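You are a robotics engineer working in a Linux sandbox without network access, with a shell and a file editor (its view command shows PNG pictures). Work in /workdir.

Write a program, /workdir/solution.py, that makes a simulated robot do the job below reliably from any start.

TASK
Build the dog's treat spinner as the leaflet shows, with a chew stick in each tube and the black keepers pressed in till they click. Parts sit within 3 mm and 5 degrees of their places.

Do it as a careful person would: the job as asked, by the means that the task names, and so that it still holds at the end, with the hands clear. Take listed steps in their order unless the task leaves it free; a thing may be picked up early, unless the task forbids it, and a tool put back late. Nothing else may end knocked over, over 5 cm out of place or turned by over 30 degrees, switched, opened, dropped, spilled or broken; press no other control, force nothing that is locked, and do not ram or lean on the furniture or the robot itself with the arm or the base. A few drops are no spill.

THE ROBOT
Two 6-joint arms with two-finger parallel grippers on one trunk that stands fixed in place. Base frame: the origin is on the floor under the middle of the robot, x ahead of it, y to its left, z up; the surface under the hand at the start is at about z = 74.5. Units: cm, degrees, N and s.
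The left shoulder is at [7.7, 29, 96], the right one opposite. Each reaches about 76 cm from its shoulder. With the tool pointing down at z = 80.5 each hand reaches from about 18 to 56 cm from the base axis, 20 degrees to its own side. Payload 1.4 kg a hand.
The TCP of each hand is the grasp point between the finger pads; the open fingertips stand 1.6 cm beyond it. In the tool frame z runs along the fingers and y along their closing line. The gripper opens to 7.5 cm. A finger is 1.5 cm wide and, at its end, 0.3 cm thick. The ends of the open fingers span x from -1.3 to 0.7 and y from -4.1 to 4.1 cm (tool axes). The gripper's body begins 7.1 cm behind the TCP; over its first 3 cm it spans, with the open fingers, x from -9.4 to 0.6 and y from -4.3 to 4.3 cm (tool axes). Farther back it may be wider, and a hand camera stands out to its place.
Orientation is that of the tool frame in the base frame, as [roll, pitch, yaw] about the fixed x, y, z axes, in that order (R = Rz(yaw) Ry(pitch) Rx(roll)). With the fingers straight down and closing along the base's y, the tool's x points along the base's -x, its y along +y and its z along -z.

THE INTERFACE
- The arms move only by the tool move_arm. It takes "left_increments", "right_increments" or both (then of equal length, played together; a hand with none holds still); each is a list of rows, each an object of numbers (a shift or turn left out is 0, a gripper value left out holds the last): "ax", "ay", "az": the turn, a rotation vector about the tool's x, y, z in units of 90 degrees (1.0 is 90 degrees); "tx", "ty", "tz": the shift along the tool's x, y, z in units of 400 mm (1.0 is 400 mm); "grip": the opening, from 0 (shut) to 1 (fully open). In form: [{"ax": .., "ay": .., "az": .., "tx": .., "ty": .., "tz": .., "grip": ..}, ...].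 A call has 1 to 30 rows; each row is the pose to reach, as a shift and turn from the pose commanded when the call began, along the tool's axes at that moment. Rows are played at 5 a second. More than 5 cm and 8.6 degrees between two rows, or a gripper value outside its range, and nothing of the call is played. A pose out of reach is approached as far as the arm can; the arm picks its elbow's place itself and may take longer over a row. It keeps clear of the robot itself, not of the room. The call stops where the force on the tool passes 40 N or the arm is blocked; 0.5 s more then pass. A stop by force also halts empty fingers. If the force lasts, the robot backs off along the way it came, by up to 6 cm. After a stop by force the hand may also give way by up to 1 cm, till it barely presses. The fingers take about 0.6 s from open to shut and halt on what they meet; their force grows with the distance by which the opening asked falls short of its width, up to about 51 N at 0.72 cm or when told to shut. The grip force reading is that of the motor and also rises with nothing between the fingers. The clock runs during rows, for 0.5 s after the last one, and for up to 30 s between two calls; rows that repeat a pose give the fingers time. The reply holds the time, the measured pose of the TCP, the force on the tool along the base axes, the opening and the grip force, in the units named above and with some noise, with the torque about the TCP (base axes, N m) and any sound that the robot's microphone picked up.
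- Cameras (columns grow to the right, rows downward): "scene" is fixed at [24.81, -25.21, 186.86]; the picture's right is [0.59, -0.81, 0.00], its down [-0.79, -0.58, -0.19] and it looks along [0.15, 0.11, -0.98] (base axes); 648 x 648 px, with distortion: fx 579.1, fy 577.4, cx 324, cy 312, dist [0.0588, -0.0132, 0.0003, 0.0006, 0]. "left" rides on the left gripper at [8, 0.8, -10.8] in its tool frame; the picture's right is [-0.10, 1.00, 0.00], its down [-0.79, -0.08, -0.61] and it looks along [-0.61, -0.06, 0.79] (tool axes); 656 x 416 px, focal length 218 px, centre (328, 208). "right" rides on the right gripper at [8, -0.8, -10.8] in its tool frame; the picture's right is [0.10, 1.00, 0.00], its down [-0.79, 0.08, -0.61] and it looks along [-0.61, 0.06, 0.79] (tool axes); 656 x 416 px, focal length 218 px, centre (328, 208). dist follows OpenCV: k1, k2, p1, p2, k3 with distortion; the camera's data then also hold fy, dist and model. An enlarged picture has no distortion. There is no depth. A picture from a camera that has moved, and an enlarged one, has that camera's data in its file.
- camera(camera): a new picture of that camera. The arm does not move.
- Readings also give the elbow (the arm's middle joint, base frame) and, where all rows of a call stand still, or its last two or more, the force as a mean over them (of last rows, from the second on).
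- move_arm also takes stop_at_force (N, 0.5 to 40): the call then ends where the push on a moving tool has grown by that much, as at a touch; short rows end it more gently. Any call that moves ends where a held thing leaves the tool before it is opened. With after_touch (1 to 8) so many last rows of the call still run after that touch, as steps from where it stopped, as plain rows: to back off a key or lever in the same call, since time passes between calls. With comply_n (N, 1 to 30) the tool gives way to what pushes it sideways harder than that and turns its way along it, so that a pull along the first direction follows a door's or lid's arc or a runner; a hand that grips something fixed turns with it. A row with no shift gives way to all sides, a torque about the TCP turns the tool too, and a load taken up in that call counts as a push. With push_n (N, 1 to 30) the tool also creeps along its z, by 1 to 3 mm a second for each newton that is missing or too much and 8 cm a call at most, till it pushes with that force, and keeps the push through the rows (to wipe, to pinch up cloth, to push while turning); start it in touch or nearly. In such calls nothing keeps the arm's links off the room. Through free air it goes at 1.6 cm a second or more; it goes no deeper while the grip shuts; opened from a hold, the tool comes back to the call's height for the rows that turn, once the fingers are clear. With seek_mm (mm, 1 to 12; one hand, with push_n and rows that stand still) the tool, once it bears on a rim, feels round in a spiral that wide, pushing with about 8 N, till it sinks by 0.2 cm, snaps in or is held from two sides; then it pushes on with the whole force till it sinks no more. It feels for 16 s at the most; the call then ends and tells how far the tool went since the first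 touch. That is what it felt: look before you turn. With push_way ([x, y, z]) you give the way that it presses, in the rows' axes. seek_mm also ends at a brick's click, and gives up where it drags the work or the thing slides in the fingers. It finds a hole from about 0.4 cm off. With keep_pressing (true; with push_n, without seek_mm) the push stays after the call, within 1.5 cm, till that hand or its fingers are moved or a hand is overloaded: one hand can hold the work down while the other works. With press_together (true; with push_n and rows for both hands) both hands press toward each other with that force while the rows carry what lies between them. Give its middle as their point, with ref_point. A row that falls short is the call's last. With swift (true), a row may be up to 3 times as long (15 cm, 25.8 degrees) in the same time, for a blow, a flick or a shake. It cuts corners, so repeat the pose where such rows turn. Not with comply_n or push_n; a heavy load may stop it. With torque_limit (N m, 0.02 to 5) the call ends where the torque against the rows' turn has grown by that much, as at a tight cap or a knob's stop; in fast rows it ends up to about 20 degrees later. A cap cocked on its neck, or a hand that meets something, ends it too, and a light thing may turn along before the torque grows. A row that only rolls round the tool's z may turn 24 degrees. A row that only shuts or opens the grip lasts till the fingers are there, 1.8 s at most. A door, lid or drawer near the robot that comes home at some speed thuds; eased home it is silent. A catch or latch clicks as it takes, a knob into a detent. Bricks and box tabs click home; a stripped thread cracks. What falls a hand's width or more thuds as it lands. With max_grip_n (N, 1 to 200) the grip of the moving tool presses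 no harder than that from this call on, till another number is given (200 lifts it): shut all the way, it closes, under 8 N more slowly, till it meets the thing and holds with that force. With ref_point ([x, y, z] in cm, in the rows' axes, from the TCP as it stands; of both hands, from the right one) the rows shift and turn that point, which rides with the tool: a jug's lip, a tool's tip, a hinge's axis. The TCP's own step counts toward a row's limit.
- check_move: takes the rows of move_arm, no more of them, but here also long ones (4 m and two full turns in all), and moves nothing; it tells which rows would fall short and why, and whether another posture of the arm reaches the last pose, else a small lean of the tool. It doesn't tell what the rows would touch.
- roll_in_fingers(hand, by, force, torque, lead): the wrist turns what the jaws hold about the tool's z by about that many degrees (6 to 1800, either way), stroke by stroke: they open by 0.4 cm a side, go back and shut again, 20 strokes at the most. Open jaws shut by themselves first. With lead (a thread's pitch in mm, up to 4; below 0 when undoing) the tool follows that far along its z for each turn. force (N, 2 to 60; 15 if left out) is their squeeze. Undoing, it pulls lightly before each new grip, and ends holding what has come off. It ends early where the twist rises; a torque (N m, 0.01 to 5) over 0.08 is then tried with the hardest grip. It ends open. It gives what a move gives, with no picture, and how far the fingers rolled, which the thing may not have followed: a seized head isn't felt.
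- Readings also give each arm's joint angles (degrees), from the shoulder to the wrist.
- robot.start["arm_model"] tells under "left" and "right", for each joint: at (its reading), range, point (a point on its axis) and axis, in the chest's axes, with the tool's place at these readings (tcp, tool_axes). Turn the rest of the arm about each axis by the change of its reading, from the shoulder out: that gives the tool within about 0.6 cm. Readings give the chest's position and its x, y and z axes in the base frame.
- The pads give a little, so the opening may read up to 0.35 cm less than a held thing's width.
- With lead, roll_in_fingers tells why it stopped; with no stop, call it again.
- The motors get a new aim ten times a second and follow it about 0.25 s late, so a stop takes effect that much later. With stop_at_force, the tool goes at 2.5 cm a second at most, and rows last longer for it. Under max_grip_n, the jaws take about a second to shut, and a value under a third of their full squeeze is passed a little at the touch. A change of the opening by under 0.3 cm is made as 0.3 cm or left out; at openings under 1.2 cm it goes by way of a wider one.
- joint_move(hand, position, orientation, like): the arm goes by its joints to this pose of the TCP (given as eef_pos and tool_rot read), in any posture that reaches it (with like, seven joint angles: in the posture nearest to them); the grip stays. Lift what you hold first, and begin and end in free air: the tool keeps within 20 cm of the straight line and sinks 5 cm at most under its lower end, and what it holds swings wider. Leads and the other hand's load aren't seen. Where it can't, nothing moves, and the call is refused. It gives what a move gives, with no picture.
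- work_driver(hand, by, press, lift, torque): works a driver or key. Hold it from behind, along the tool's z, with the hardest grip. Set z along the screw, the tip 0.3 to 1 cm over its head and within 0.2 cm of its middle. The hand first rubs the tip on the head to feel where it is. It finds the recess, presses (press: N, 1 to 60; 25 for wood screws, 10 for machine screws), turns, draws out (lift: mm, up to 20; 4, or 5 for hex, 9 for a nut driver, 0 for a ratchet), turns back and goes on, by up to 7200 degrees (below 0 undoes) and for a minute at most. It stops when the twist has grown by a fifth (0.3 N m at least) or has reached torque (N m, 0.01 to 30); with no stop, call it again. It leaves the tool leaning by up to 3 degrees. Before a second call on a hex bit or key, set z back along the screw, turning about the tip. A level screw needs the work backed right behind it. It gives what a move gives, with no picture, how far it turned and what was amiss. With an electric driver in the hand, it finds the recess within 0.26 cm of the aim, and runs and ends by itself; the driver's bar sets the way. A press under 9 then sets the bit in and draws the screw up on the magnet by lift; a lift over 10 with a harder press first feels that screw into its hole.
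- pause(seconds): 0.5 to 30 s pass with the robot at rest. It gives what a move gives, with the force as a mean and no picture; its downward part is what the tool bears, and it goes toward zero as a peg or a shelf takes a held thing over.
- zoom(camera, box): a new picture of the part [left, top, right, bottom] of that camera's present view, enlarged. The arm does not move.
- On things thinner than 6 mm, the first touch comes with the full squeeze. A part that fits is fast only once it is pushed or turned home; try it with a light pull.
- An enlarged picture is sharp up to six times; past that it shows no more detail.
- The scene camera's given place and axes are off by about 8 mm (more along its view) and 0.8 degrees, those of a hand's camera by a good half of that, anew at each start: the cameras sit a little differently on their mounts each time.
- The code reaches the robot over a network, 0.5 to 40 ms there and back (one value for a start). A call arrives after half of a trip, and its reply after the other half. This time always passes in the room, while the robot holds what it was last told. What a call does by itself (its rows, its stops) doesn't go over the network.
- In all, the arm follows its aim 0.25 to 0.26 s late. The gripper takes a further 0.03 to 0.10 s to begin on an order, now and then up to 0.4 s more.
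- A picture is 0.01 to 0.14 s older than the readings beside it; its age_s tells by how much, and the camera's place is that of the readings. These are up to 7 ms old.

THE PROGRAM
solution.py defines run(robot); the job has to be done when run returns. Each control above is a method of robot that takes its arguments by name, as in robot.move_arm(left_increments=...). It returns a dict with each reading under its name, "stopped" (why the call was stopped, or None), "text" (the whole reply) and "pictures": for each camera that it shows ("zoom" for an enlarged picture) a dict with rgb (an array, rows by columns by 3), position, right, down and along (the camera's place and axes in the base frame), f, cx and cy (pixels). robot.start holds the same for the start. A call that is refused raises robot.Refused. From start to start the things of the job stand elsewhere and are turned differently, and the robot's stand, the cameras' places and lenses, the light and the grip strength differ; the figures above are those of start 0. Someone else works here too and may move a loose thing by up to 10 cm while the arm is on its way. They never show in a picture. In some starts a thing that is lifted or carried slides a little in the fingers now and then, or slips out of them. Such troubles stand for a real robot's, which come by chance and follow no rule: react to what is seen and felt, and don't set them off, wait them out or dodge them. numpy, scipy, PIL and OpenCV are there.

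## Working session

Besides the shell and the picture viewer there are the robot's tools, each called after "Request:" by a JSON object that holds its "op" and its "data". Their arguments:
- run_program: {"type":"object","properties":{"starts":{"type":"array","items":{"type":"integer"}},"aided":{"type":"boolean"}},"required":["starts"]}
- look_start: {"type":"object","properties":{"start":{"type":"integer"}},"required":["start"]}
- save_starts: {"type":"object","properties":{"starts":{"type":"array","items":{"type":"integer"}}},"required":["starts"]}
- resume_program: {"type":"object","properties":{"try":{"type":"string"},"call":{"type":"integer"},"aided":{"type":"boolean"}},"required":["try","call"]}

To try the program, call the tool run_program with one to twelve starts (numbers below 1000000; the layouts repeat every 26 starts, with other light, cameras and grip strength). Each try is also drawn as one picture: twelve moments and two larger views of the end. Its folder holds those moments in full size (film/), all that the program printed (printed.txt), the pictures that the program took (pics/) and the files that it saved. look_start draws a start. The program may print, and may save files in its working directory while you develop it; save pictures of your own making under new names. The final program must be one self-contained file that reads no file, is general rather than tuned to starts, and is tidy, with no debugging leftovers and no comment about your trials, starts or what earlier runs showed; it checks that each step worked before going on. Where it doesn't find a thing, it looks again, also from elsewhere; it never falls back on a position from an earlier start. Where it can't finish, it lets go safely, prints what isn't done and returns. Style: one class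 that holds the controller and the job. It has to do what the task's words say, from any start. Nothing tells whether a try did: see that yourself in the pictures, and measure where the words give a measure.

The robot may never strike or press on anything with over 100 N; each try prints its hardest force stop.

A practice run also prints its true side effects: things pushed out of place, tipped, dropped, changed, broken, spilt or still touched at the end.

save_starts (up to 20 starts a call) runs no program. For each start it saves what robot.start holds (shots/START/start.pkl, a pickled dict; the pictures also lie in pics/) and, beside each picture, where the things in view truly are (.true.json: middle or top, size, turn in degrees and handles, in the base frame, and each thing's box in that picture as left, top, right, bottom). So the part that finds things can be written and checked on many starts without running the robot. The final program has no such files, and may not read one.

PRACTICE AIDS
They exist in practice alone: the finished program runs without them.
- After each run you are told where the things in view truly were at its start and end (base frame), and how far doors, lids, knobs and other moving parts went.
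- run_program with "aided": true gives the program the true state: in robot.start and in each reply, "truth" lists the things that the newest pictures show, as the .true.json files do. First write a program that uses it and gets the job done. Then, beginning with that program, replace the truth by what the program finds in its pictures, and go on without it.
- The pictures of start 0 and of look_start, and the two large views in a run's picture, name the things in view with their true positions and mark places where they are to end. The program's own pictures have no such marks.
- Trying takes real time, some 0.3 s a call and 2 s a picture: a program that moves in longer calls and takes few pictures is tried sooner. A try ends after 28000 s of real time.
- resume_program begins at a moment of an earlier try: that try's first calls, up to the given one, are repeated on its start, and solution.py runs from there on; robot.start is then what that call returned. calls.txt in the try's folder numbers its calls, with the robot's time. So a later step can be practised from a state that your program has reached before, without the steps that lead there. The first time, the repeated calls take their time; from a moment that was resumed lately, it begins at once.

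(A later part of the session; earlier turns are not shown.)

```bash
cd /workdir && cat src/80_act.py
```

```text
    # ------------------------------------------------------------ handling parts

    @staticmethod
    def around(part):
        return apply(part.T, box(*(np.abs(part.shape.corners).max(0) + 1.5)))

    def see_hold(self, arm, *focuses, enough=0.65):
        """Look at how the held part sits in the fingers, searching till it fits well enough. Returns whether it is made out."""
        part = arm.held
        view = self.look(arm, self.around(part), *focuses)
        T, hold, least = self.tool(arm), arm.hold, 0.4
        for shifts, turns, rng in [((0.15, 0.05, 0.15), (1, 3, 1), None)] + [((0.8, 0.1, 0.8), (3, 15, 3), self.rng)] * 3:
            part.T = T @ hold
            share = fit_pose(part, [view], self.things(), spread(shifts, turns, T[:3, :3]), 2 * shifts[0], rng)
            self.note("hold", np.array(view.fit), round(share, 2), difference(inverse(T) @ part.T, hold) * [1, 1, 1, 57, 57, 57])
            if share > least:
                arm.hold, least = inverse(T) @ part.T, share + 0.02
            if share > (0.9 if rng else enough):
                break
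        part.T = T @ arm.hold
        return least > 0.4

    def roomy_opening(self, T, width, part):
        """How far the fingers may open around a part at the tool pose T."""
        obstacles = self.obstacles(part)
        for gap in (1.0, 0.7, 0.45):
            balls = hand_balls(round(float(width), 1), gap + 0.15)
            if clearance(apply(T[None], balls[:, :3]), balls[:, 3], obstacles).min() > 0:
                return width + 2 * gap
        return width + 2 * FINGER_GAP

    def pick(self, plan):
        """Grasp the plan's part and lift it, if it is still where it was and comes to sit well in the fingers."""
        arm, part, planned = plan.arm, plan.part, plan.part.T @ plan.grasp
        self.note('PLAN', part.kind, arm.name, round(plan.cost, 1), plan.width, part.T[:3, 3], 'z', planned[:3, 2], 'x', planned[:3, 0], apply(plan.grasp, [PAD_POINT]))
        above = shift(3.5 * unit(Z - planned[2, 1] * planned[:3, 1]))
        part.failed.append((arm, planned))
        self.travel(arm, self.joints_for(arm, above @ planned)[0], min(plan.width + 2, FULL_OPENING))
        if not self.track(part, [self.look(arm, self.around(part))]):
            return self.lose(part)
        T = part.T @ plan.grasp
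        if np.dot(apart(T, planned), (1, 5)) > 1.2:
            return
        self.slide(arm, above @ T, opening=self.roomy_opening(T, plan.width, part))
        self.slide(arm, T, stop_at_force=25)
        self.grip(arm, 0, max_grip_n=self.GRIP_FORCE[part.kind])
        if abs(arm.opening + 0.15 - plan.width) < 0.45:
            arm.held, arm.hold, arm.plan, arm.origin = part, inverse(plan.grasp), plan, T
            self.slide(arm, above @ T)
            if self.see_hold(arm):
                part.failed.pop()
                return
            self.slide(arm, T, in_touch=True)
        self.let_go(arm, part, plan.width)

    def let_go(self, arm, part, width=0.0):
        """Open the fingers, lift them off a part and see where it has come to rest."""
        arm.held = None
        self.grip(arm, self.roomy_opening(self.tool(arm), max(width, arm.opening + 0.1), part))
        self.rise(arm, 3.5)
        if not part.seat and not self.track(part, [self.look(arm, self.around(part))]):
            self.lose(part)

    def has_clicked(self, arm):
        """Whether the held part is a keeper that has snapped into its post, and so must not be pulled."""
        return arm.held.kind == "keeper" and self.clicks > arm.plan.clicks and apart(arm.held.T, arm.plan.seat.T)[0] < 2

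    def put_back(self, arm):
        arm.held.failed.append((arm, arm.origin))
        self.travel(arm, self.joints_for(arm, shift(3.5 * Z) @ arm.origin)[0])
        self.slide(arm, shift(0.2 * Z) @ arm.origin, 0.5, in_touch=True)
        self.let_go(arm, arm.held)

    def put(self, arm):
        """Bring the held part to the best of its plan's places, or else back, and let go there."""
        part, spot = arm.held, arm.plan.seat
        if not self.has_clicked(arm):
            spot, arm.hold = self.choose_place(arm)
            if spot is None:
                return self.put_back(arm)
            self.note("put", spot.seat, spot.T[:3, 3], spot.T[:3, 2], "tool z", (spot.T @ inverse(arm.hold))[:3, 2])
            spot.cost += 7
            if not self.insert(arm, spot):
                return self.rise(arm, max(0.5, spot.way[2] - (part.T - spot.T)[2, 3]))
        loose = spot.pressed and not (self.has_clicked(arm) or self.press(arm, arm.hold[:3, 3]))
        if loose:
            part.failed.append((arm, self.tool(arm)))
        elif spot.seat:
            part.seat, spot.part = spot, part
        self.let_go(arm, part)
        if loose and not self.doubted:
            self.press_top(part, spot)

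    def insert(self, arm, spot):
        """Lower the held part into a place, trying beside the aim if it lands on a rim. Returns whether it is in."""
        def tool_at(offset):
            return shift(offset) @ spot.T @ inverse(arm.hold)

        self.travel(arm, self.joints_for(arm, tool_at(spot.way))[0])
        self.see_hold(arm)
        if self.joints_for(arm, tool_at([spot.way * Z, spot.proud * Z]))[1].min() < -1:
            return False
        if spot.way[0]:
            self.slide(arm, tool_at(spot.way * Z))
        part, ready = arm.held, (max(spot.entry, spot.proud) + 0.5) * Z
        mouth = [spot.T[:3, 3] + (FOOT[part.kind] + spot.entry + 0.8) * Z + box(2.2, 1.5, 1.5)] * (spot.entry > 1)
        # The camera judges distance less well than direction, so most tries lie along its line of sight.
        along = unit((spot.T - self.camera(arm))[:3, 3] * (1, 1, 0))
        tries = ((0, 0), (-1, 0), (1, 0), (0, 0), (0, 1), (0, -1), (-1.8, 0), (1.8, 0), (-1, 1), (1, -1), (-1, -1), (1, 1))
        for k, (a, b) in enumerate(tries):
            aside = 0.2 * (a * along + b * np.cross(Z, along)) * (1, not spot.pressed, 0)
            self.slide(arm, tool_at(aside + ready), 0.5)
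            self.see_hold(arm, *mouth, enough=0.65 if k < 2 else 0.95)
            self.slide(arm, tool_at(aside + ready - 0.2 * Z))
            if self.sink(arm, spot, lambda offset: tool_at(aside + offset)):
                if not spot.entry:
                    return True
                self.see_hold(arm, *mouth)
                if spot.pressed:
                    self.centre(arm, spot, tool_at)
                self.note("in", difference(part.T, shift(spot.proud * Z) @ spot.T) * [1, 1, 1, 57, 57, 57])
                if within(part.T, shift(spot.proud * Z) @ spot.T, SNUG[part.kind]):
                    return True
            if self.has_clicked(arm) or not spot.entry or arm.misses > 3:
                break
            self.rise(arm, spot.entry + 1.2 - (part.T - spot.T)[2, 3])
        return self.has_clicked(arm)

    def sink(self, arm, spot, tool_at):
        """Go down step by step, wiggling where something resists. Returns whether the part got all the way down."""
        foot = apply(arm.hold, [FOOT[arm.held.kind] * Z * bool(spot.entry)])[0]
        wiggle = rot(2, np.arange(12) * 60 * DEG) @ X * np.r_[[0.25] * 11, 0][:, None]

        def reach(offsets, newtons):
            self.bear(arm, tool_at(offsets), foot, -newtons * Z)
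            self.note("sink", np.reshape(offsets, (-1, 3))[-1, 2].round(2), newtons, apply(self.tool(arm) - tool_at(0 * Z), [foot])[0], arm.force)
            return apply(self.tool(arm) - tool_at(0 * Z), [foot])[0, 2]

        first, last = max(spot.entry - 0.45, spot.proud), spot.proud - 0.15 * (not spot.proud)
        for aim in np.linspace(first, last, min(int((first - last) / 0.45) + 2, 7) if spot.entry else 1):
            height = reach(aim * Z, 0)
            if height > max(aim, spot.proud + 0.1) + 0.33:
                reach(wiggle + height * Z, 4)
                height = reach(aim * Z, 0)
                if height > max(aim, spot.proud + 0.1) + 0.3:
                    break
        if height > aim + 0.15:
            self.unsettle(0.1)
            reach((height - 0.05) * Z, 0)
        return height < spot.proud + min(SNUG[arm.held.kind][2], 0.65)

    def centre(self, arm, spot, tool_at):
        """Nudge the held keeper along its slot till it is flush with its post."""
        aim = -0.1 * Z
        for _ in range(4):
            miss = (arm.held.T - spot.T)[:3, 3] @ spot.T[:3, 1]
            self.note("centre", round(miss, 2))
            if abs(miss) < 0.06 or self.has_clicked(arm):
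                break
            aim = aim - np.clip(miss, -0.15, 0.15) * spot.T[:3, 1]
            self.slide(arm, tool_at(aim), in_touch=True)
            self.see_hold(arm)

    def press(self, arm, point):
        """Bear down ever harder at a point of the tool's frame, as long as it stays put. Returns whether there is a click."""
        start, clicks, moved = self.tool(arm), self.clicks, -0.2 * Z
        for newtons in (0, *range(2, self.press_limit + 1, 3)):
            if self.clicks > clicks or np.linalg.norm(arm.force) > 33 or np.linalg.norm(moved) > 0.6 + 0.06 * newtons:
                break
            self.bear(arm, shift(moved * Z) @ start, point, -newtons * Z)
            moved = apply(self.tool(arm) - start, [point])[0]
            self.note("press", newtons, moved, arm.force, self.clicks)
        self.bear(arm, shift(-0.15 * Z) @ start, point, 0 * Z)
        self.press_limit = max(newtons + 3, 20) if self.clicks > clicks else min(self.press_limit + 2, 38)
        self.unsettle(0.1)
        return self.clicks > clicks

    def press_top(self, part, seat):
        """Press a keeper that sits loose in its post home with the shut fingertips."""
        def tool_at(height):
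            return pose(R, seat.T[:3, 3] + (KEEPER_TOP + height) * Z - R @ tip)

        choice = within(part.T, seat.T, (0.6, 0.25, 0.5, 6, 6, 6)) and self.plan_top_press(seat)
        if not choice:
            return
        arm, R, tip = choice
        self.note("TOP", arm.name, R[:, 2], R[:, 0])
        self.travel(arm, self.joints_for(arm, tool_at(2.2))[0], 0)
        for height in (0.8, 0.15):
            self.look(arm, self.around(part))
            self.slide(arm, tool_at(height), 0.5, in_touch=height < 0.5)
        if self.press(arm, tip):
            part.seat, seat.part = seat, part
        self.rise(arm, 2)

    def push(self, part):
        """Push a part that no grasp can reach to a better place, with the shut fingertips."""
        choice = self.plan_push(part)
        if choice is None:
            return
        arm, T, way, after = choice
        self.note("DRAG", part.kind, arm.name, part.T[:3, 3], way, T[:3, 2], apply(T, [FINGERTIP]))
        self.travel(arm, self.joints_for(arm, shift(3 * Z) @ T)[0], 0)
        self.slide(arm, T, 0.5, stop_at_force=15)
        self.slide(arm, shift(way) @ T, 0.5, stop_at_force=15)
        self.slide(arm, shift(way - 0.4 * unit(way)) @ T)
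        self.rise(arm, 3)
        part.T, part.failed = after, []
```

```bash
cd /workdir && cat src/90_job.py src/dev.py tools/build.py tools/ed.py
```

```text
    # ------------------------------------------------------------ the job

    def inspect(self, part):
        """Look at a built part, if need be from several sides. One that is off is done anew, unless more is built on it."""
        seat = part.seat
        for offset in ((-15, 0, 17), (-8, 8, 22), (-8, -8, 22)):
            view = self.look_from(seat.T[:3, 3], offset, 7)
            part.done = self.track(part, [view]) and within(part.T, seat.T, IN_PLACE[part.kind])
            self.note("INSPECT", part.kind, part.done, np.array(view.fit), difference(part.T, seat.T) * [1, 1, 1, 57, 57, 57])
            if part.done:
                break
        part.checked, part.T = True, seat.T
        upon = {"post": "tube", "tube": "keeper", "keeper": "keeper"}.get(part.kind)
        if not part.done and not any(other.seat and other.kind == upon and abs((other.T - part.T)[1, 3]) < 4 for other in self.parts):
            self.lose(part)

    def free_seats(self, kind):
        """The seats of a kind that are still empty, with their colours, in order towards the side where such parts lie."""
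        order = 1 if kind in ("tube", "stick") else -1
        return [(seat, colour) for seat, colour in zip(self.seats[kind], KIT[kind]) if not seat.part][::order]

    def make_room(self, part, seat):
        """Set aside what keeps a part from being grasped or built in, or else push the part clear."""
        for other in self.in_the_way(part, shift(-3 * Z) @ seat.T, 3) + self.in_the_way(part, part.T, 2):
            plan = self.plan(other, seat, np.array([part.T[:3, 3], seat.T[:3, 3]]))
            if plan:
                return self.pick(plan)
        part = (self.in_the_way(part, seat.T, 0.2) + [part])[0]
        self.doubted.append(part.T[:3, 3])
        self.push(part)

    def fetch(self, kind):
        """Pick up the part of a kind that is easiest to build in next."""
        pairs = []
        for seat, colour in self.free_seats(kind):
            loose = [part for part in self.parts if (part.kind, part.colour) == (kind, colour) and not part.seat]
            for part in loose:
                if not seat.pressed and any(within(T, seat.T, IN_PLACE[kind]) for T in part.T @ like_turns(kind)):
                    part.seat, seat.part = seat, part
                    return None
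            plans = [plan for part in loose if (plan := self.plan(part, seat))]
            if plans:
                return self.pick(min(plans, key=lambda plan: plan.cost))
            pairs += [(part, seat) for part in loose]
        self.stalls += 1
        part, seat = pairs[self.stalls // 3 % len(pairs)]
        if self.stalls % 3 == 1:
            self.doubted += [part.T[:3, 3]] + [other.T[:3, 3] for other in self.in_the_way(part, seat.T, 0.2)]
        else:
            self.make_room(part, seat)

    def step(self):
        """Do the next thing that the job needs. Returns False once nothing more can be done."""
        holder = next((arm for arm in self.arms if arm.held), None)
        unchecked = next((part for part in self.parts if part.seat and not part.checked), None)
        kind = next((kind for kind in KIT if self.free_seats(kind)), None)
        at_hand = any(part.kind == kind and not part.seat for part in self.parts)
        astray = any(arm.misses > 3 for arm in self.arms)
        if not (astray or self.missing()):
            self.surveys = 0
        if holder:
            self.put(holder)
        elif astray and self.surveys == len(self.SURVEY_LINES):
            return False
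        elif astray:
            self.survey()
        elif self.doubted:
            self.search_around(self.doubted.pop())
        elif unchecked:
            self.inspect(unchecked)
        elif self.missing() and self.surveys < (2 if at_hand else len(self.SURVEY_LINES)):
            self.survey()
        elif at_hand and self.stalls < 30:
            self.fetch(kind)
        else:
            return False
        return True

    def recover(self):
        """After a stop, see whether the hand still holds its part, and get it out of touch."""
        arm = self.moving
        self.read(self.robot.pause(seconds=1))
        self.unsettle(0.3)
        if arm.held and self.has_clicked(arm):
            self.slide(arm, shift(0.2 * Z) @ self.tool(arm), in_touch=True)
            return
        if arm.held and arm.opening < EMPTY_OPENING:
            self.lose(arm.held)
            arm.held = None
        elif not arm.held and arm.opening > EMPTY_OPENING:
            self.grip(arm, arm.opening + 0.6)
        self.rise(arm, 3)

    def work(self, step, most):
        """Repeat a step till it has nothing left to do, going on after stops."""
        stopped = False
        for _ in range(most):
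            try:
                if stopped:
                    stopped = False
                    self.recover()
                if not step():
                    return
            except (InterruptedError, np.linalg.LinAlgError, self.robot.Refused) as trouble:
                print("Stopped:", trouble)
                stopped = True

    def clear_hands(self):
        """Put down what a hand still holds and take both out of the way. Returns whether more is left to do."""
        for arm in self.arms:
            if arm.held and self.has_clicked(arm):
                self.put(arm)
            elif arm.held:
                self.put_back(arm)
        for arm in self.arms:
            self.rest(arm)
        return False

    def build(self):
        """Do the whole job, look at the tubes once more, and clear the hands."""
        self.work(self.step, 300)
        for part in self.parts:
            part.checked &= part.kind != "tube"
        self.work(self.step, 30)
        self.work(self.clear_hands, 5)
        undone = [f"{kind} {k + 1}" for kind in KIT for k, seat in enumerate(self.seats[kind])
                  if not (seat.part and seat.part.done)]
        print("Not in place, counting from the left: " + ", ".join(undone) if undone else "The spinner is built.")


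def run(robot):
    SpinnerBuilder(robot).build()
import pickle, time, traceback, builtins
np.set_printoptions(precision=2, suppress=True, linewidth=200, legacy='1.25')
OUT = open('log.txt', 'w', buffering=1); VIEWS = open('views.pkl', 'wb')
def print(*w): builtins.print('PRINT', *w, file=OUT)
_mt = make_tile
def make_tile(picture, view):
    t = _mt(picture, view); t.picture = picture; return t
class Spy:
    def __init__(s, robot, b=None): s.r = robot; s.start = robot.start; s.Refused = robot.Refused; s.n = 0; s.truth = None
    def __getattr__(s, name):
        def f(**k):
            s.n += 1
            if s.n == 1400: raise SystemExit
            r = getattr(s.r, name)(**k)
            if name == 'zoom': r['pictures']['zoom']['call'] = s.n
            if 'truth' in r and r['truth']: s.truth = r['truth']
            return r
        return f
class Dev(SpinnerBuilder):
    def note(self, *w): builtins.print(self.robot.n, *w, file=OUT)
    def extra(self):
        r = self.reply; return [l for l in r['text'].splitlines() if not l.startswith(('left', 'right', 'time', 'chest', 'stops so'))]
    def drive(self, arm, joints, opening=None, in_touch=False, **o):
        super().drive(arm, joints, opening, in_touch, **o)
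        if len(joints): self.note('  drive', arm.name[0], len(joints), 't%.0f' % self.reply['time'], self.tool(arm)[:3, 3], 'err', difference(arm.reading, arm_frames(arm.name, np.array(joints[-1]))[-1]) * [1, 1, 1, 57, 57, 57], 'F', arm.force)
    def send(self, arm, rows, **o):
        try: super().send(arm, rows, **o)
        finally:
            if self.extra(): self.note('EXTRA', *self.extra())
    def recover(self):
        self.troubles = getattr(self, 'troubles', 0) + 1
        if self.troubles > 12: raise SystemExit
        super().recover()
    def grip(self, arm, opening, **o):
        super().grip(arm, opening, **o); self.note('  grip', opening, arm.opening, self.reply[arm.name + '_grasp_force'], 'F', arm.force)
    def look(self, arm, *f):
        before = self.state.copy(), self.cov.copy()
        v = super().look(arm, *f)
        pickle.dump(dict(n=self.robot.n, arm=arm.name, q=arm.q, opening=arm.opening, before=before, state=self.state, T=v.T, blinds=v.blinds, mat=v.mat, fit=v.fit, truth=self.robot.truth,
                         pics=[{k: x for k, x in t.picture.items() if k != 'rgb'} for t in v.tiles], hold=arm.hold if arm.held else None,
                         parts=[(p.kind, p.colour, p.T, p.seat.on_base if p.seat else None, p is arm.held) for p in self.parts]), VIEWS); VIEWS.flush()
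        return v
def run(robot):
    b = Dev(Spy(robot))
    try: b.build()
    except BaseException: b.note('CRASH', traceback.format_exc())
    try: b.note('TRUTH', [(t['name'][-5:], t['centre'], t.get('tilt')) for t in robot.camera(camera='scene').get('truth', [])])
    except Exception: pass
    import resource; b.note('END cpu', time.process_time(), 'rss', resource.getrusage(resource.RUSAGE_SELF).ru_maxrss // 1024)
import glob,sys
def source(extra=()):
    return ''.join(open(f).read() for f in sorted(glob.glob('/workdir/src/[0-9]*.py'))+[f'/workdir/src/{e}.py' for e in extra])
if __name__=='__main__':
    s=source(sys.argv[1:]); compile(s,'solution.py','exec'); open('/workdir/solution.py','w').write(s); print(len(s.splitlines()),'lines')
def sub(f,old,new,count=1):
    p='/workdir/src/'+f+'.py'; s=open(p).read()
    assert s.count(old)>=1,('missing',f,old[:70]); assert count!=1 or s.count(old)==1,('many',f,old[:70])
    open(p,'w').write(s.replace(old,new))
def between(f,a,b,new):
    p='/workdir/src/'+f+'.py'; s=open(p).read(); i=s.index(a); j=s.index(b,i+1) if b else len(s)
    open(p,'w').write(s[:i]+new+s[j:])
```

```bash
cd /workdir && cat src/30_vision.py src/35_spot.py
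```

```text
# ---------------------------------------------------------------- pictures

EDGE_BINS = 12


def camera_pose(picture):
    R = Rotation.from_matrix(np.array([picture["right"], picture["down"], picture["along"]]).T)
    return pose(R.as_matrix(), picture["position"])


def make_tile(picture, view):
    """Edges of one enlarged picture: as a list to search, and as distance maps for each direction."""
    rgb = cv2.GaussianBlur(picture["rgb"].astype(np.float32), (0, 0), 0.9)
    tile = Record(view=view, f=picture["f"], centre=np.array([picture["cx"], picture["cy"]]) - 0.5, rgb=rgb,
                  free=np.ones(rgb.shape[:2], np.uint8), maps=None)
    for piece in view.blinds:
        piece = piece[piece[:, 2] > 1]
        if len(piece) > 2:
            outline = cv2.convexHull(np.int32(piece[:, :2] / piece[:, 2:] * tile.f + tile.centre))
            cv2.fillConvexPoly(tile.free, outline, 0)
            cv2.polylines(tile.free, [outline], True, 0, int(3 + tile.f * 0.02))
    tile.free[[0, 1, -2, -1]] = tile.free[:, [0, 1, -2, -1]] = 0
    tone = cv2.transform(np.sqrt(rgb + 4), np.float32([[0.33, 0.34, 0.33], [0.7, 0, -0.7], [-0.4, 0.8, -0.4]]))
    gx, gy = cv2.Scharr(tone, -1, 1, 0, scale=1 / 32), cv2.Scharr(tone, -1, 0, 1, scale=1 / 32)
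    xx, yy, xy = (cv2.transform(g, np.ones((1, 3), np.float32)) for g in (gx * gx, gy * gy, gx * gy))
    power, angle = cv2.cartToPolar(xx - yy, 2 * xy)
    power, angle = np.sqrt(power), angle / 2
    dx, dy = cv2.polarToCart(power * 1000, angle)
    floor = max(60, 2500 * np.median(power[::4, ::4]))
    v, u = np.nonzero(cv2.Canny(np.int16(dx), np.int16(dy), floor, 1.7 * floor, L2gradient=True) & tile.free)
    tile.pixels, tile.angles = np.c_[u, v], angle[v, u]
    step = np.c_[np.cos(tile.angles), np.sin(tile.angles)]
    step = np.rint(step / np.abs(step).max(1, keepdims=True, initial=1e-6)).astype(int)
    before, here, after = (power[v + k * step[:, 1], u + k * step[:, 0]] for k in (-1, 0, 1))
    peak = np.clip((after - before) / np.maximum(4 * here - 2 * (after + before), 1e-6), -0.5, 0.5)
    tile.edges = tile.pixels + peak[:, None] * step
    tile.tree = cKDTree(np.vstack([edge_keys(tile.edges, tile.angles), np.full(4, 1e5)]))
    return tile


def make_view(T, picture, blinds=()):
    """What a camera sees from the pose T, past the blinds (convex pieces in its own frame)."""
    view = Record(T=T, blinds=blinds)
    view.tiles = [make_tile(picture, view)]
    return view


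def edge_keys(uv, angle):
    return np.c_[uv, 5 * np.cos(2 * angle), 5 * np.sin(2 * angle)]


def distance_maps(tile):
    """For each direction, the distance in pixels to the nearest edge that runs about that way."""
    if tile.maps is None:
        tile.maps = np.empty((EDGE_BINS,) + tile.free.shape, np.float16)
        for k in range(EDGE_BINS):
            u, v = tile.pixels[np.cos(2 * (tile.angles - k * np.pi / EDGE_BINS)) > np.cos(32 * DEG)].T
            blank = np.ones(tile.free.shape, np.uint8)
            blank[v, u] = 0
            tile.maps[k] = cv2.distanceTransform(blank, cv2.DIST_L2, 3)
    return tile.maps


def project(tile, points, ways=None):
    """Pixels of points given in the camera's frame and, with ways, the angles of their edges' normals."""
    xy = points[..., :2] / np.maximum(points[..., 2:], 0.01)
    uv = xy * tile.f + tile.centre
    if ways is None:
        return uv
    along = ways[..., :2] - xy * ways[..., 2:]
    return uv, np.arctan2(along[..., 0], -along[..., 1])


def pixel_index(tile, uv):
    rows, columns = tile.free.shape
    return (np.clip(uv[..., 1] + 0.5, 0, rows - 1).astype(np.int32),
            np.clip(uv[..., 0] + 0.5, 0, columns - 1).astype(np.int32))


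def hidden(points, eye, things):
    """Which points are out of the eye's sight behind any of the things."""
    blocked = np.zeros(len(points), bool)
    for thing in things:
        back = inverse(thing.T)
        local = apply(back, points)
        rays = apply(back, [eye]) - local
        reach = np.linalg.norm(rays, axis=1)
        rays /= reach[:, None]
        for solid in thing.shape.solids:
            offset = solid.centre - local
            ahead = np.maximum((offset * rays).sum(1), 0)
            k = np.flatnonzero(~blocked & ((offset ** 2).sum(1) - ahead ** 2 < solid.radius ** 2))
            if len(k):
                slope = rays[k] @ solid.planes[:, :3].T + 1e-12
                cut = -(local[k] @ solid.planes[:, :3].T + solid.planes[:, 3] + 0.02) / slope
                enter = np.where(slope < 0, cut, 0).max(1).clip(0)
                blocked[k] = enter < np.minimum(np.where(slope > 0, cut, np.inf).min(1), reach[k])
    return blocked


def visible_edges(thing, eye):
    """Points and directions of a thing's edges that face the eye, and which of them form its outline."""
    shape = thing.shape
    sight = unit(apply(inverse(thing.T), [eye]) - shape.points)
    a, b = ((face * sight).sum(1) for face in shape.faces)
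    keep = (a * b < 0) | (shape.crease & (np.minimum(a, b) > 0.1))
    return apply(thing.T, shape.points[keep]), shape.ways[keep] @ thing.T[:3, :3].T, (a * b < 0)[keep]


def sightings(thing, views, screens):
    """For each tile, the edge points of a thing that it should show past the screening things."""
    found, screens = [], [thing] + [other for other in screens if other is not thing]
    for view in views:
        points, ways, outline = visible_edges(thing, view.T[:3, 3])
        local = apply(inverse(view.T), points)
        shown = np.array([tile.free[pixel_index(tile, project(tile, local))] > 0 for tile in view.tiles])
        k = np.flatnonzero(shown.any(0))
        shown[:, k[hidden(points[k], view.T[:3, 3], screens)]] = False
        shown[0] &= ~shown[1:].any(0)
        found += [Record(tile=tile, points=points[s], ways=ways[s], outline=outline[s], blur=thing.shape.blur)
                  for tile, s in zip(view.tiles, shown) if s.sum() > 5]
    return found


def edge_match(seen, motions, slack, most=60):
    """For each motion, how near the moved edge points come to edges; slack (cm) is what counts as near."""
    total, count = np.zeros(len(motions)), 0
    for s in seen:
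        stride = len(s.points) // most + 1
        M = (inverse(s.tile.view.T) @ motions).astype(np.float32)
        local = apply(M, np.float32(s.points[::stride]))
        uv, angle = project(s.tile, local, np.float32(s.ways[::stride]) @ np.swapaxes(M[:, :3, :3], 1, 2))
        index = pixel_index(s.tile, uv)
        away = distance_maps(s.tile)[(np.rint(angle * (EDGE_BINS / np.pi)).astype(int) % EDGE_BINS,) + index]
        near = np.maximum(1 - away / (2 + slack * s.tile.f / np.maximum(local[..., 2], 1)), 0)
        total = total + np.where(s.tile.free[index], near, 0.3).mean(1) * len(s.points)
        count += len(s.points)
    return total / max(count, 1)


def search_motion(seen, pivot, cov, slack, rng, tries=400, rounds=6, most=60):
    """The motion within cov that best lays the points on edges, by a narrowing random search."""
    mean, scatter, stiffness = np.zeros(6), cov, np.linalg.inv(cov)
    for width in np.geomspace(slack, slack / 4, rounds):
        v = np.vstack([mean, rng.multivariate_normal(mean, scatter, tries, method="cholesky")])
        merit = edge_match(seen, twist(v, pivot), width, most) - 0.003 * ((v @ stiffness) * v).sum(1)
        best = v[np.argsort(-merit)[:tries // 16]]
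        mean = best[0]
        scatter = 0.5 * (best - mean).T @ (best - mean) / len(best) + 0.08 * scatter
    return mean


def level_motions(seen, pivot, reach, turn):
    """The best few motions over level ground, within reach (cm) and turn (degrees), that lay the points on edges."""
    steps = np.arange(-reach, reach + 1, 1.5)
    grid = np.array(list(itertools.product(steps, steps, [0], [0], [0], np.linspace(-turn, turn, 17) * DEG)))
    merit = np.concatenate([edge_match(seen, twist(some, pivot), 1.2, 150) for some in np.array_split(grid, 8)])
    for _ in range(6):
        v = grid[np.argmax(merit)]
        merit[np.linalg.norm((grid - v) * (1, 1, 0, 0, 0, 30), axis=1) < 4] = 0
        yield v


def nearest_edges(tile, uv, angle, limit):
    """How many pixels, along its normal, each edge point lies from a like edge (at most limit)."""
    k = tile.tree.query(edge_keys(uv, angle), distance_upper_bound=limit.max() + 2)[1].clip(max=len(tile.edges))
    offset = tile.tree.data[k, :2] - uv
    return np.clip(offset[:, 0] * np.cos(angle) + offset[:, 1] * np.sin(angle), -limit, limit)


def refine_motion(seen, pivot, cov, v, slack):
    """Least-squares fit of the motion v. Returns it and its covariance."""
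    stiffness = np.linalg.inv(cov)
    for width in (slack, slack, slack / 2, slack / 2, slack / 4, slack / 8, 0, 0):
        normal, pull, motion = stiffness.copy(), -stiffness @ v, twist(v, pivot)
        for s in seen:
            tile, R = s.tile, s.tile.view.T[:3, :3]
            points = apply(motion, s.points)
            local = (points - tile.view.T[:3, 3]) @ R
            uv, angle = project(tile, local, s.ways @ motion[:3, :3].T @ R)
            scale = tile.f / np.maximum(local[:, 2], 5)
            limit = 1.5 + (width + s.blur) * scale
            miss = nearest_edges(tile, uv, angle, limit)
            across = np.c_[np.cos(angle), np.sin(angle)]
            slope = np.c_[across, -(across * (uv - tile.centre)).sum(1) / tile.f] @ R.T * scale[:, None]
            J = np.c_[slope, np.cross(points - pivot - v[:3], slope)]
            weight = (1 - (miss / limit) ** 2) ** 2 / (1.2 ** 2 + (3 * s.blur * scale) ** 2)
            normal += (J.T * weight) @ J
            pull += J.T @ (weight * miss)
        v = v + np.linalg.solve(normal, pull)
    return v, np.linalg.inv(normal)


def edge_share(seen):
    """The share of edge points that lie on edges, beyond what clutter explains. Creases may well not show."""
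    found, wanted = 0.0, 8.0
    for s in seen:
        local = apply(inverse(s.tile.view.T), s.points)
        uv, angle = project(s.tile, local, s.ways @ s.tile.view.T[:3, :3])
        limit = 1.1 + s.blur * s.tile.f / np.maximum(local[:, 2], 5)
        aside = np.c_[np.cos(angle), np.sin(angle)] * (2 + 2 * limit[:, None])
        before, hit, after = (np.abs(nearest_edges(s.tile, uv + k * aside, angle, limit)) < limit for k in (-1, 0, 1))
        chance = 0.35 * (before.sum() + after.sum())
        found += hit.sum() - chance
        wanted += np.where(hit | s.outline, 1, 0.35).sum() - chance
    return max(found, 0) / max(wanted, 8)


def fit_pose(thing, views, screens, cov, slack, rng=None, tries=300):
    """Move a thing, within cov, to where the views show it (with rng: by a search). Returns its edge share there."""
    start, pivot, v = thing.T, thing.T[:3, 3], np.zeros(6)
    for searching in [True] * bool(rng) + [False, False]:
        seen, back = sightings(thing, views, screens), inverse(twist(v, pivot))
        for s in seen:
            s.points, s.ways = apply(back, s.points), s.ways @ back[:3, :3].T
        if searching:
            v = search_motion(seen, pivot, cov, slack, rng, tries)
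        else:
            v = refine_motion(seen, pivot, cov, v, slack)[0]
        thing.T, slack = twist(v, pivot) @ start, slack / 2
    return edge_share(sightings(thing, views, screens))


# ---------------------------------------------------------------- spotting parts

# Ranges of warmth, greenness and brightness: logarithms of colours, taken against the board's mat.
COLOURS = {"wood": ((0.42, 0.04, -0.9), (1.2, 0.24, 2)), "black": ((0.1, -0.06, -4), (0.75, 0.08, 0.15)),
           "brown": ((1.1, -0.14, -2), (2.3, 0.11, 0.1)), "red": ((0.5, -2, -2), (3, -0.16, 2)),
           "yellow": ((0.8, 0.3, -2), (4, 2, 2)), "blue": ((-3, -0.3, -2), (-0.3, 0.3, 2))}
KIT = {"post": ["wood"] * 4, "tube": ["red", "yellow", "blue"], "keeper": ["black"] * 4, "stick": ["brown"] * 3}
CELL = np.array([0.4, 0.4, 0.8])


def has_colour(rgb, mat, colour):
    tone = np.log((rgb + 8) / (mat + 8)) @ np.array([[1, 0, -1], [-0.5, 1, -0.5], [1 / 3] * 3]).T
    return ((tone > COLOURS[colour][0]) & (tone < COLOURS[colour][1])).all(-1)


def colours_at(points, view, screens):
    """The colours of those points that the view's wide picture shows."""
    tile = view.tiles[0]
    index = pixel_index(tile, project(tile, apply(inverse(view.T), points)))
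    return tile.rgb[index][(tile.free[index] > 0) & ~hidden(points, view.T[:3, 3], screens)]


def colour_share(part, views, screens):
    """How much of a part shows its colour."""
    points, others = apply(part.T, part.shape.core), [thing for thing in screens if thing is not part]
    hits = np.concatenate([has_colour(colours_at(points, view, others), view.mat, part.colour) for view in views])
    return hits.sum() / max(len(hits), 1)


def nearest_views(views, T):
    return sorted(views, key=lambda view: np.linalg.norm(view.T[:3, 3] - T[:3, 3]))[:4]


def resting_turns(kind):
    """Orientations in which a loose part may be found."""
    def spun(step, end, *tilts):
        return [rot(2, yaw * DEG) @ rot(1, b * DEG) @ rot(0, a * DEG) for a, b in tilts for yaw in np.arange(0, end, step)]

    upright = spun(15, 180, (0, 0), (180, 0))
    if kind == "post":
        return upright + spun(7.5, 360, (66, 0), (78, 0), (90, 0), (102, 0), (114, 0), (0, 90))
    if kind == "keeper":
        return upright + spun(15, 360, (65, 0), (90, 0), (115, 0), (90, 25), (90, -25), (0, 30), (0, 90))
    lying = spun(7.5, 360, (0, 78), (0, 90), (0, 102))
    return upright + lying if kind == "tube" else upright[:1] + lying


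def look_alikes(kind):
    """Turns of a part that leave its bulk where it is."""
    if kind == "post":
        return [twist(np.r_[0, 0, z, 0, np.pi, 0], np.zeros(3)) for z in (0, 1.6)] + [shift(1.6 * Z), shift(-1.6 * Z), *pose(rot(2, np.array([-50, -25, 25, 50]) * DEG))]
    if kind == "keeper":
        return [twist(np.r_[0, 0, 0, a * DEG, 0, 0], 0.5 * Z) for a in range(45, 360, 45)]
    spins = [pose(rot(2, a * DEG) @ rot(1, b * DEG)) for a in range(0, 180, 20) for b in (0, 180)]
    return spins[1:] if kind == "tube" else []


def evidence(views, low, high, colours, known):
    """A grid of cells over a region, holding what the views show there: level edges by direction, then colours."""
    cells = np.float32(np.stack(np.meshgrid(*map(np.arange, low, high, CELL), indexing="ij"), -1))
    points = cells.reshape(-1, 3)
    ways = rot(2, np.arange(EDGE_BINS) * np.pi / EDGE_BINS) @ X
    total, count = np.zeros((len(points), EDGE_BINS + len(colours)), np.float32), np.full(len(points), 0.3, np.float32)
    for view in views:
        local = apply(np.float32(inverse(view.T)), points)
        steep = np.flatnonzero(local @ view.T[2, :3] < -0.75 * np.linalg.norm(local, axis=1))
        for tile in view.tiles:
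            v, u = pixel_index(tile, project(tile, local[steep]))
            shown = tile.free[v, u] > 0
            if not shown.any():
                continue
            k, weight = steep[shown], 0.3 if tile is view.tiles[0] else 1.0
            rows, columns = np.mgrid[1:tile.free.shape[0]:2, 1:tile.free.shape[1]:2][..., None]
            rays = np.stack(np.broadcast_arrays(columns - tile.centre[0], rows - tile.centre[1], tile.f), -1)
            angle = project(tile, np.float32(rays), np.float32(ways @ view.T[:3, :3]))[1]
            away = distance_maps(tile)[np.rint(angle * (EDGE_BINS / np.pi)).astype(int) % EDGE_BINS, rows, columns]
            near = np.maximum(1 - away * np.median(local[k, 2]) / (0.6 * tile.f), 0)
            layers = np.dstack([near] + [has_colour(tile.rgb[1::2, 1::2], view.mat, colour) for colour in colours])
            total[k] += np.float32(weight * layers)[v[shown] // 2, u[shown] // 2]
            count[k] += weight
    total /= count[:, None]
    for thing in known:
        for block in thing.shape.blocks:
            solid = convex(apply(thing.T, block))
            k = np.flatnonzero(((points > solid.corners.min(0)) & (points < solid.corners.max(0))).all(1))
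            total[k[outside(solid, points[k]) < -0.15], EDGE_BINS:] = -1
    return np.ascontiguousarray(np.int16(200 * total).reshape(cells.shape[:3] + (-1,)).transpose(3, 2, 0, 1))


def likely_poses(kind, edges, colour, low):
    """Poses at which a part's outline from above and its colour match the evidence, the best first."""
    turns, rim = resting_turns(kind), 17
    _, levels, nx, ny = edges.shape
    best, choice = np.zeros((2, nx - 2 * rim, ny - 2 * rim)), np.zeros((2, nx - 2 * rim, ny - 2 * rim, 2), int)
    for n, R in enumerate(turns):
        part = Record(shape=SHAPES[kind], T=pose(R))
        points, ways, _ = visible_edges(part, 100 * Z)
        keep = (np.abs(ways[:, 2]) < 0.7) & ~hidden(points, 100 * Z, [part])
        keep &= points[:, 2] > points[:, 2].max() - 6.5
        bins = np.rint(np.arctan2(ways[keep, 1], ways[keep, 0]) * EDGE_BINS / np.pi).astype(int) % EDGE_BINS
        core, heights = apply(part.T, part.shape.core), apply(part.T, part.shape.corners)[:, 2] / CELL[2]
        samples = [(edges[bins[k]], points[keep][k]) for k in np.linspace(0, len(bins) - 1, 42).astype(int)]
        samples += [(colour, core[k]) for k in np.linspace(0, len(core) - 1, 18).astype(int)]
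        first = int(np.ceil(-heights.min()))
        last = min(first + 9, levels - int(np.ceil(heights.max())))
        score = np.zeros((last - first,) + best.shape[1:], np.int16)
        for layer, point in samples:
            i, j, k = np.rint(point / CELL).astype(int)
            score += layer[first + k:last + k, rim + i:nx - rim + i, rim + j:ny - rim + j]
        top, upright = score.max(0) / (200 * len(samples)), int(abs(R[2, 2]) > 0.8)
        better = top > best[upright]
        best[upright, better] = top[better]
        choice[upright, better] = np.c_[np.full(better.sum(), n), first + score[:, better].argmax(0)]
    while best.max() > 0.3:
        at = upright, i, j = np.unravel_index(best.argmax(), best.shape)
        n, k = choice[at]
        yield best[at], pose(turns[n], low + CELL * (i + rim, j + rim, k))
        best[upright, max(i - 4, 0):i + 5, max(j - 4, 0):j + 5] = 0


def overlap(part, others):
    """How deep (cm, from -1 on) a part's core lies in the table or in other things."""
    core = apply(part.T, part.shape.core)
    depth = TABLE_TOP - core[:, 2].min()
    for other in others:
        local = apply(inverse(other.T), core)
        for hollow in other.shape.hollows:
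            local = local[outside(hollow, local) > 0.1]
        depth = max([depth] + [-outside(solid, local).min(initial=1) for solid in other.shape.solids])
    return depth
```

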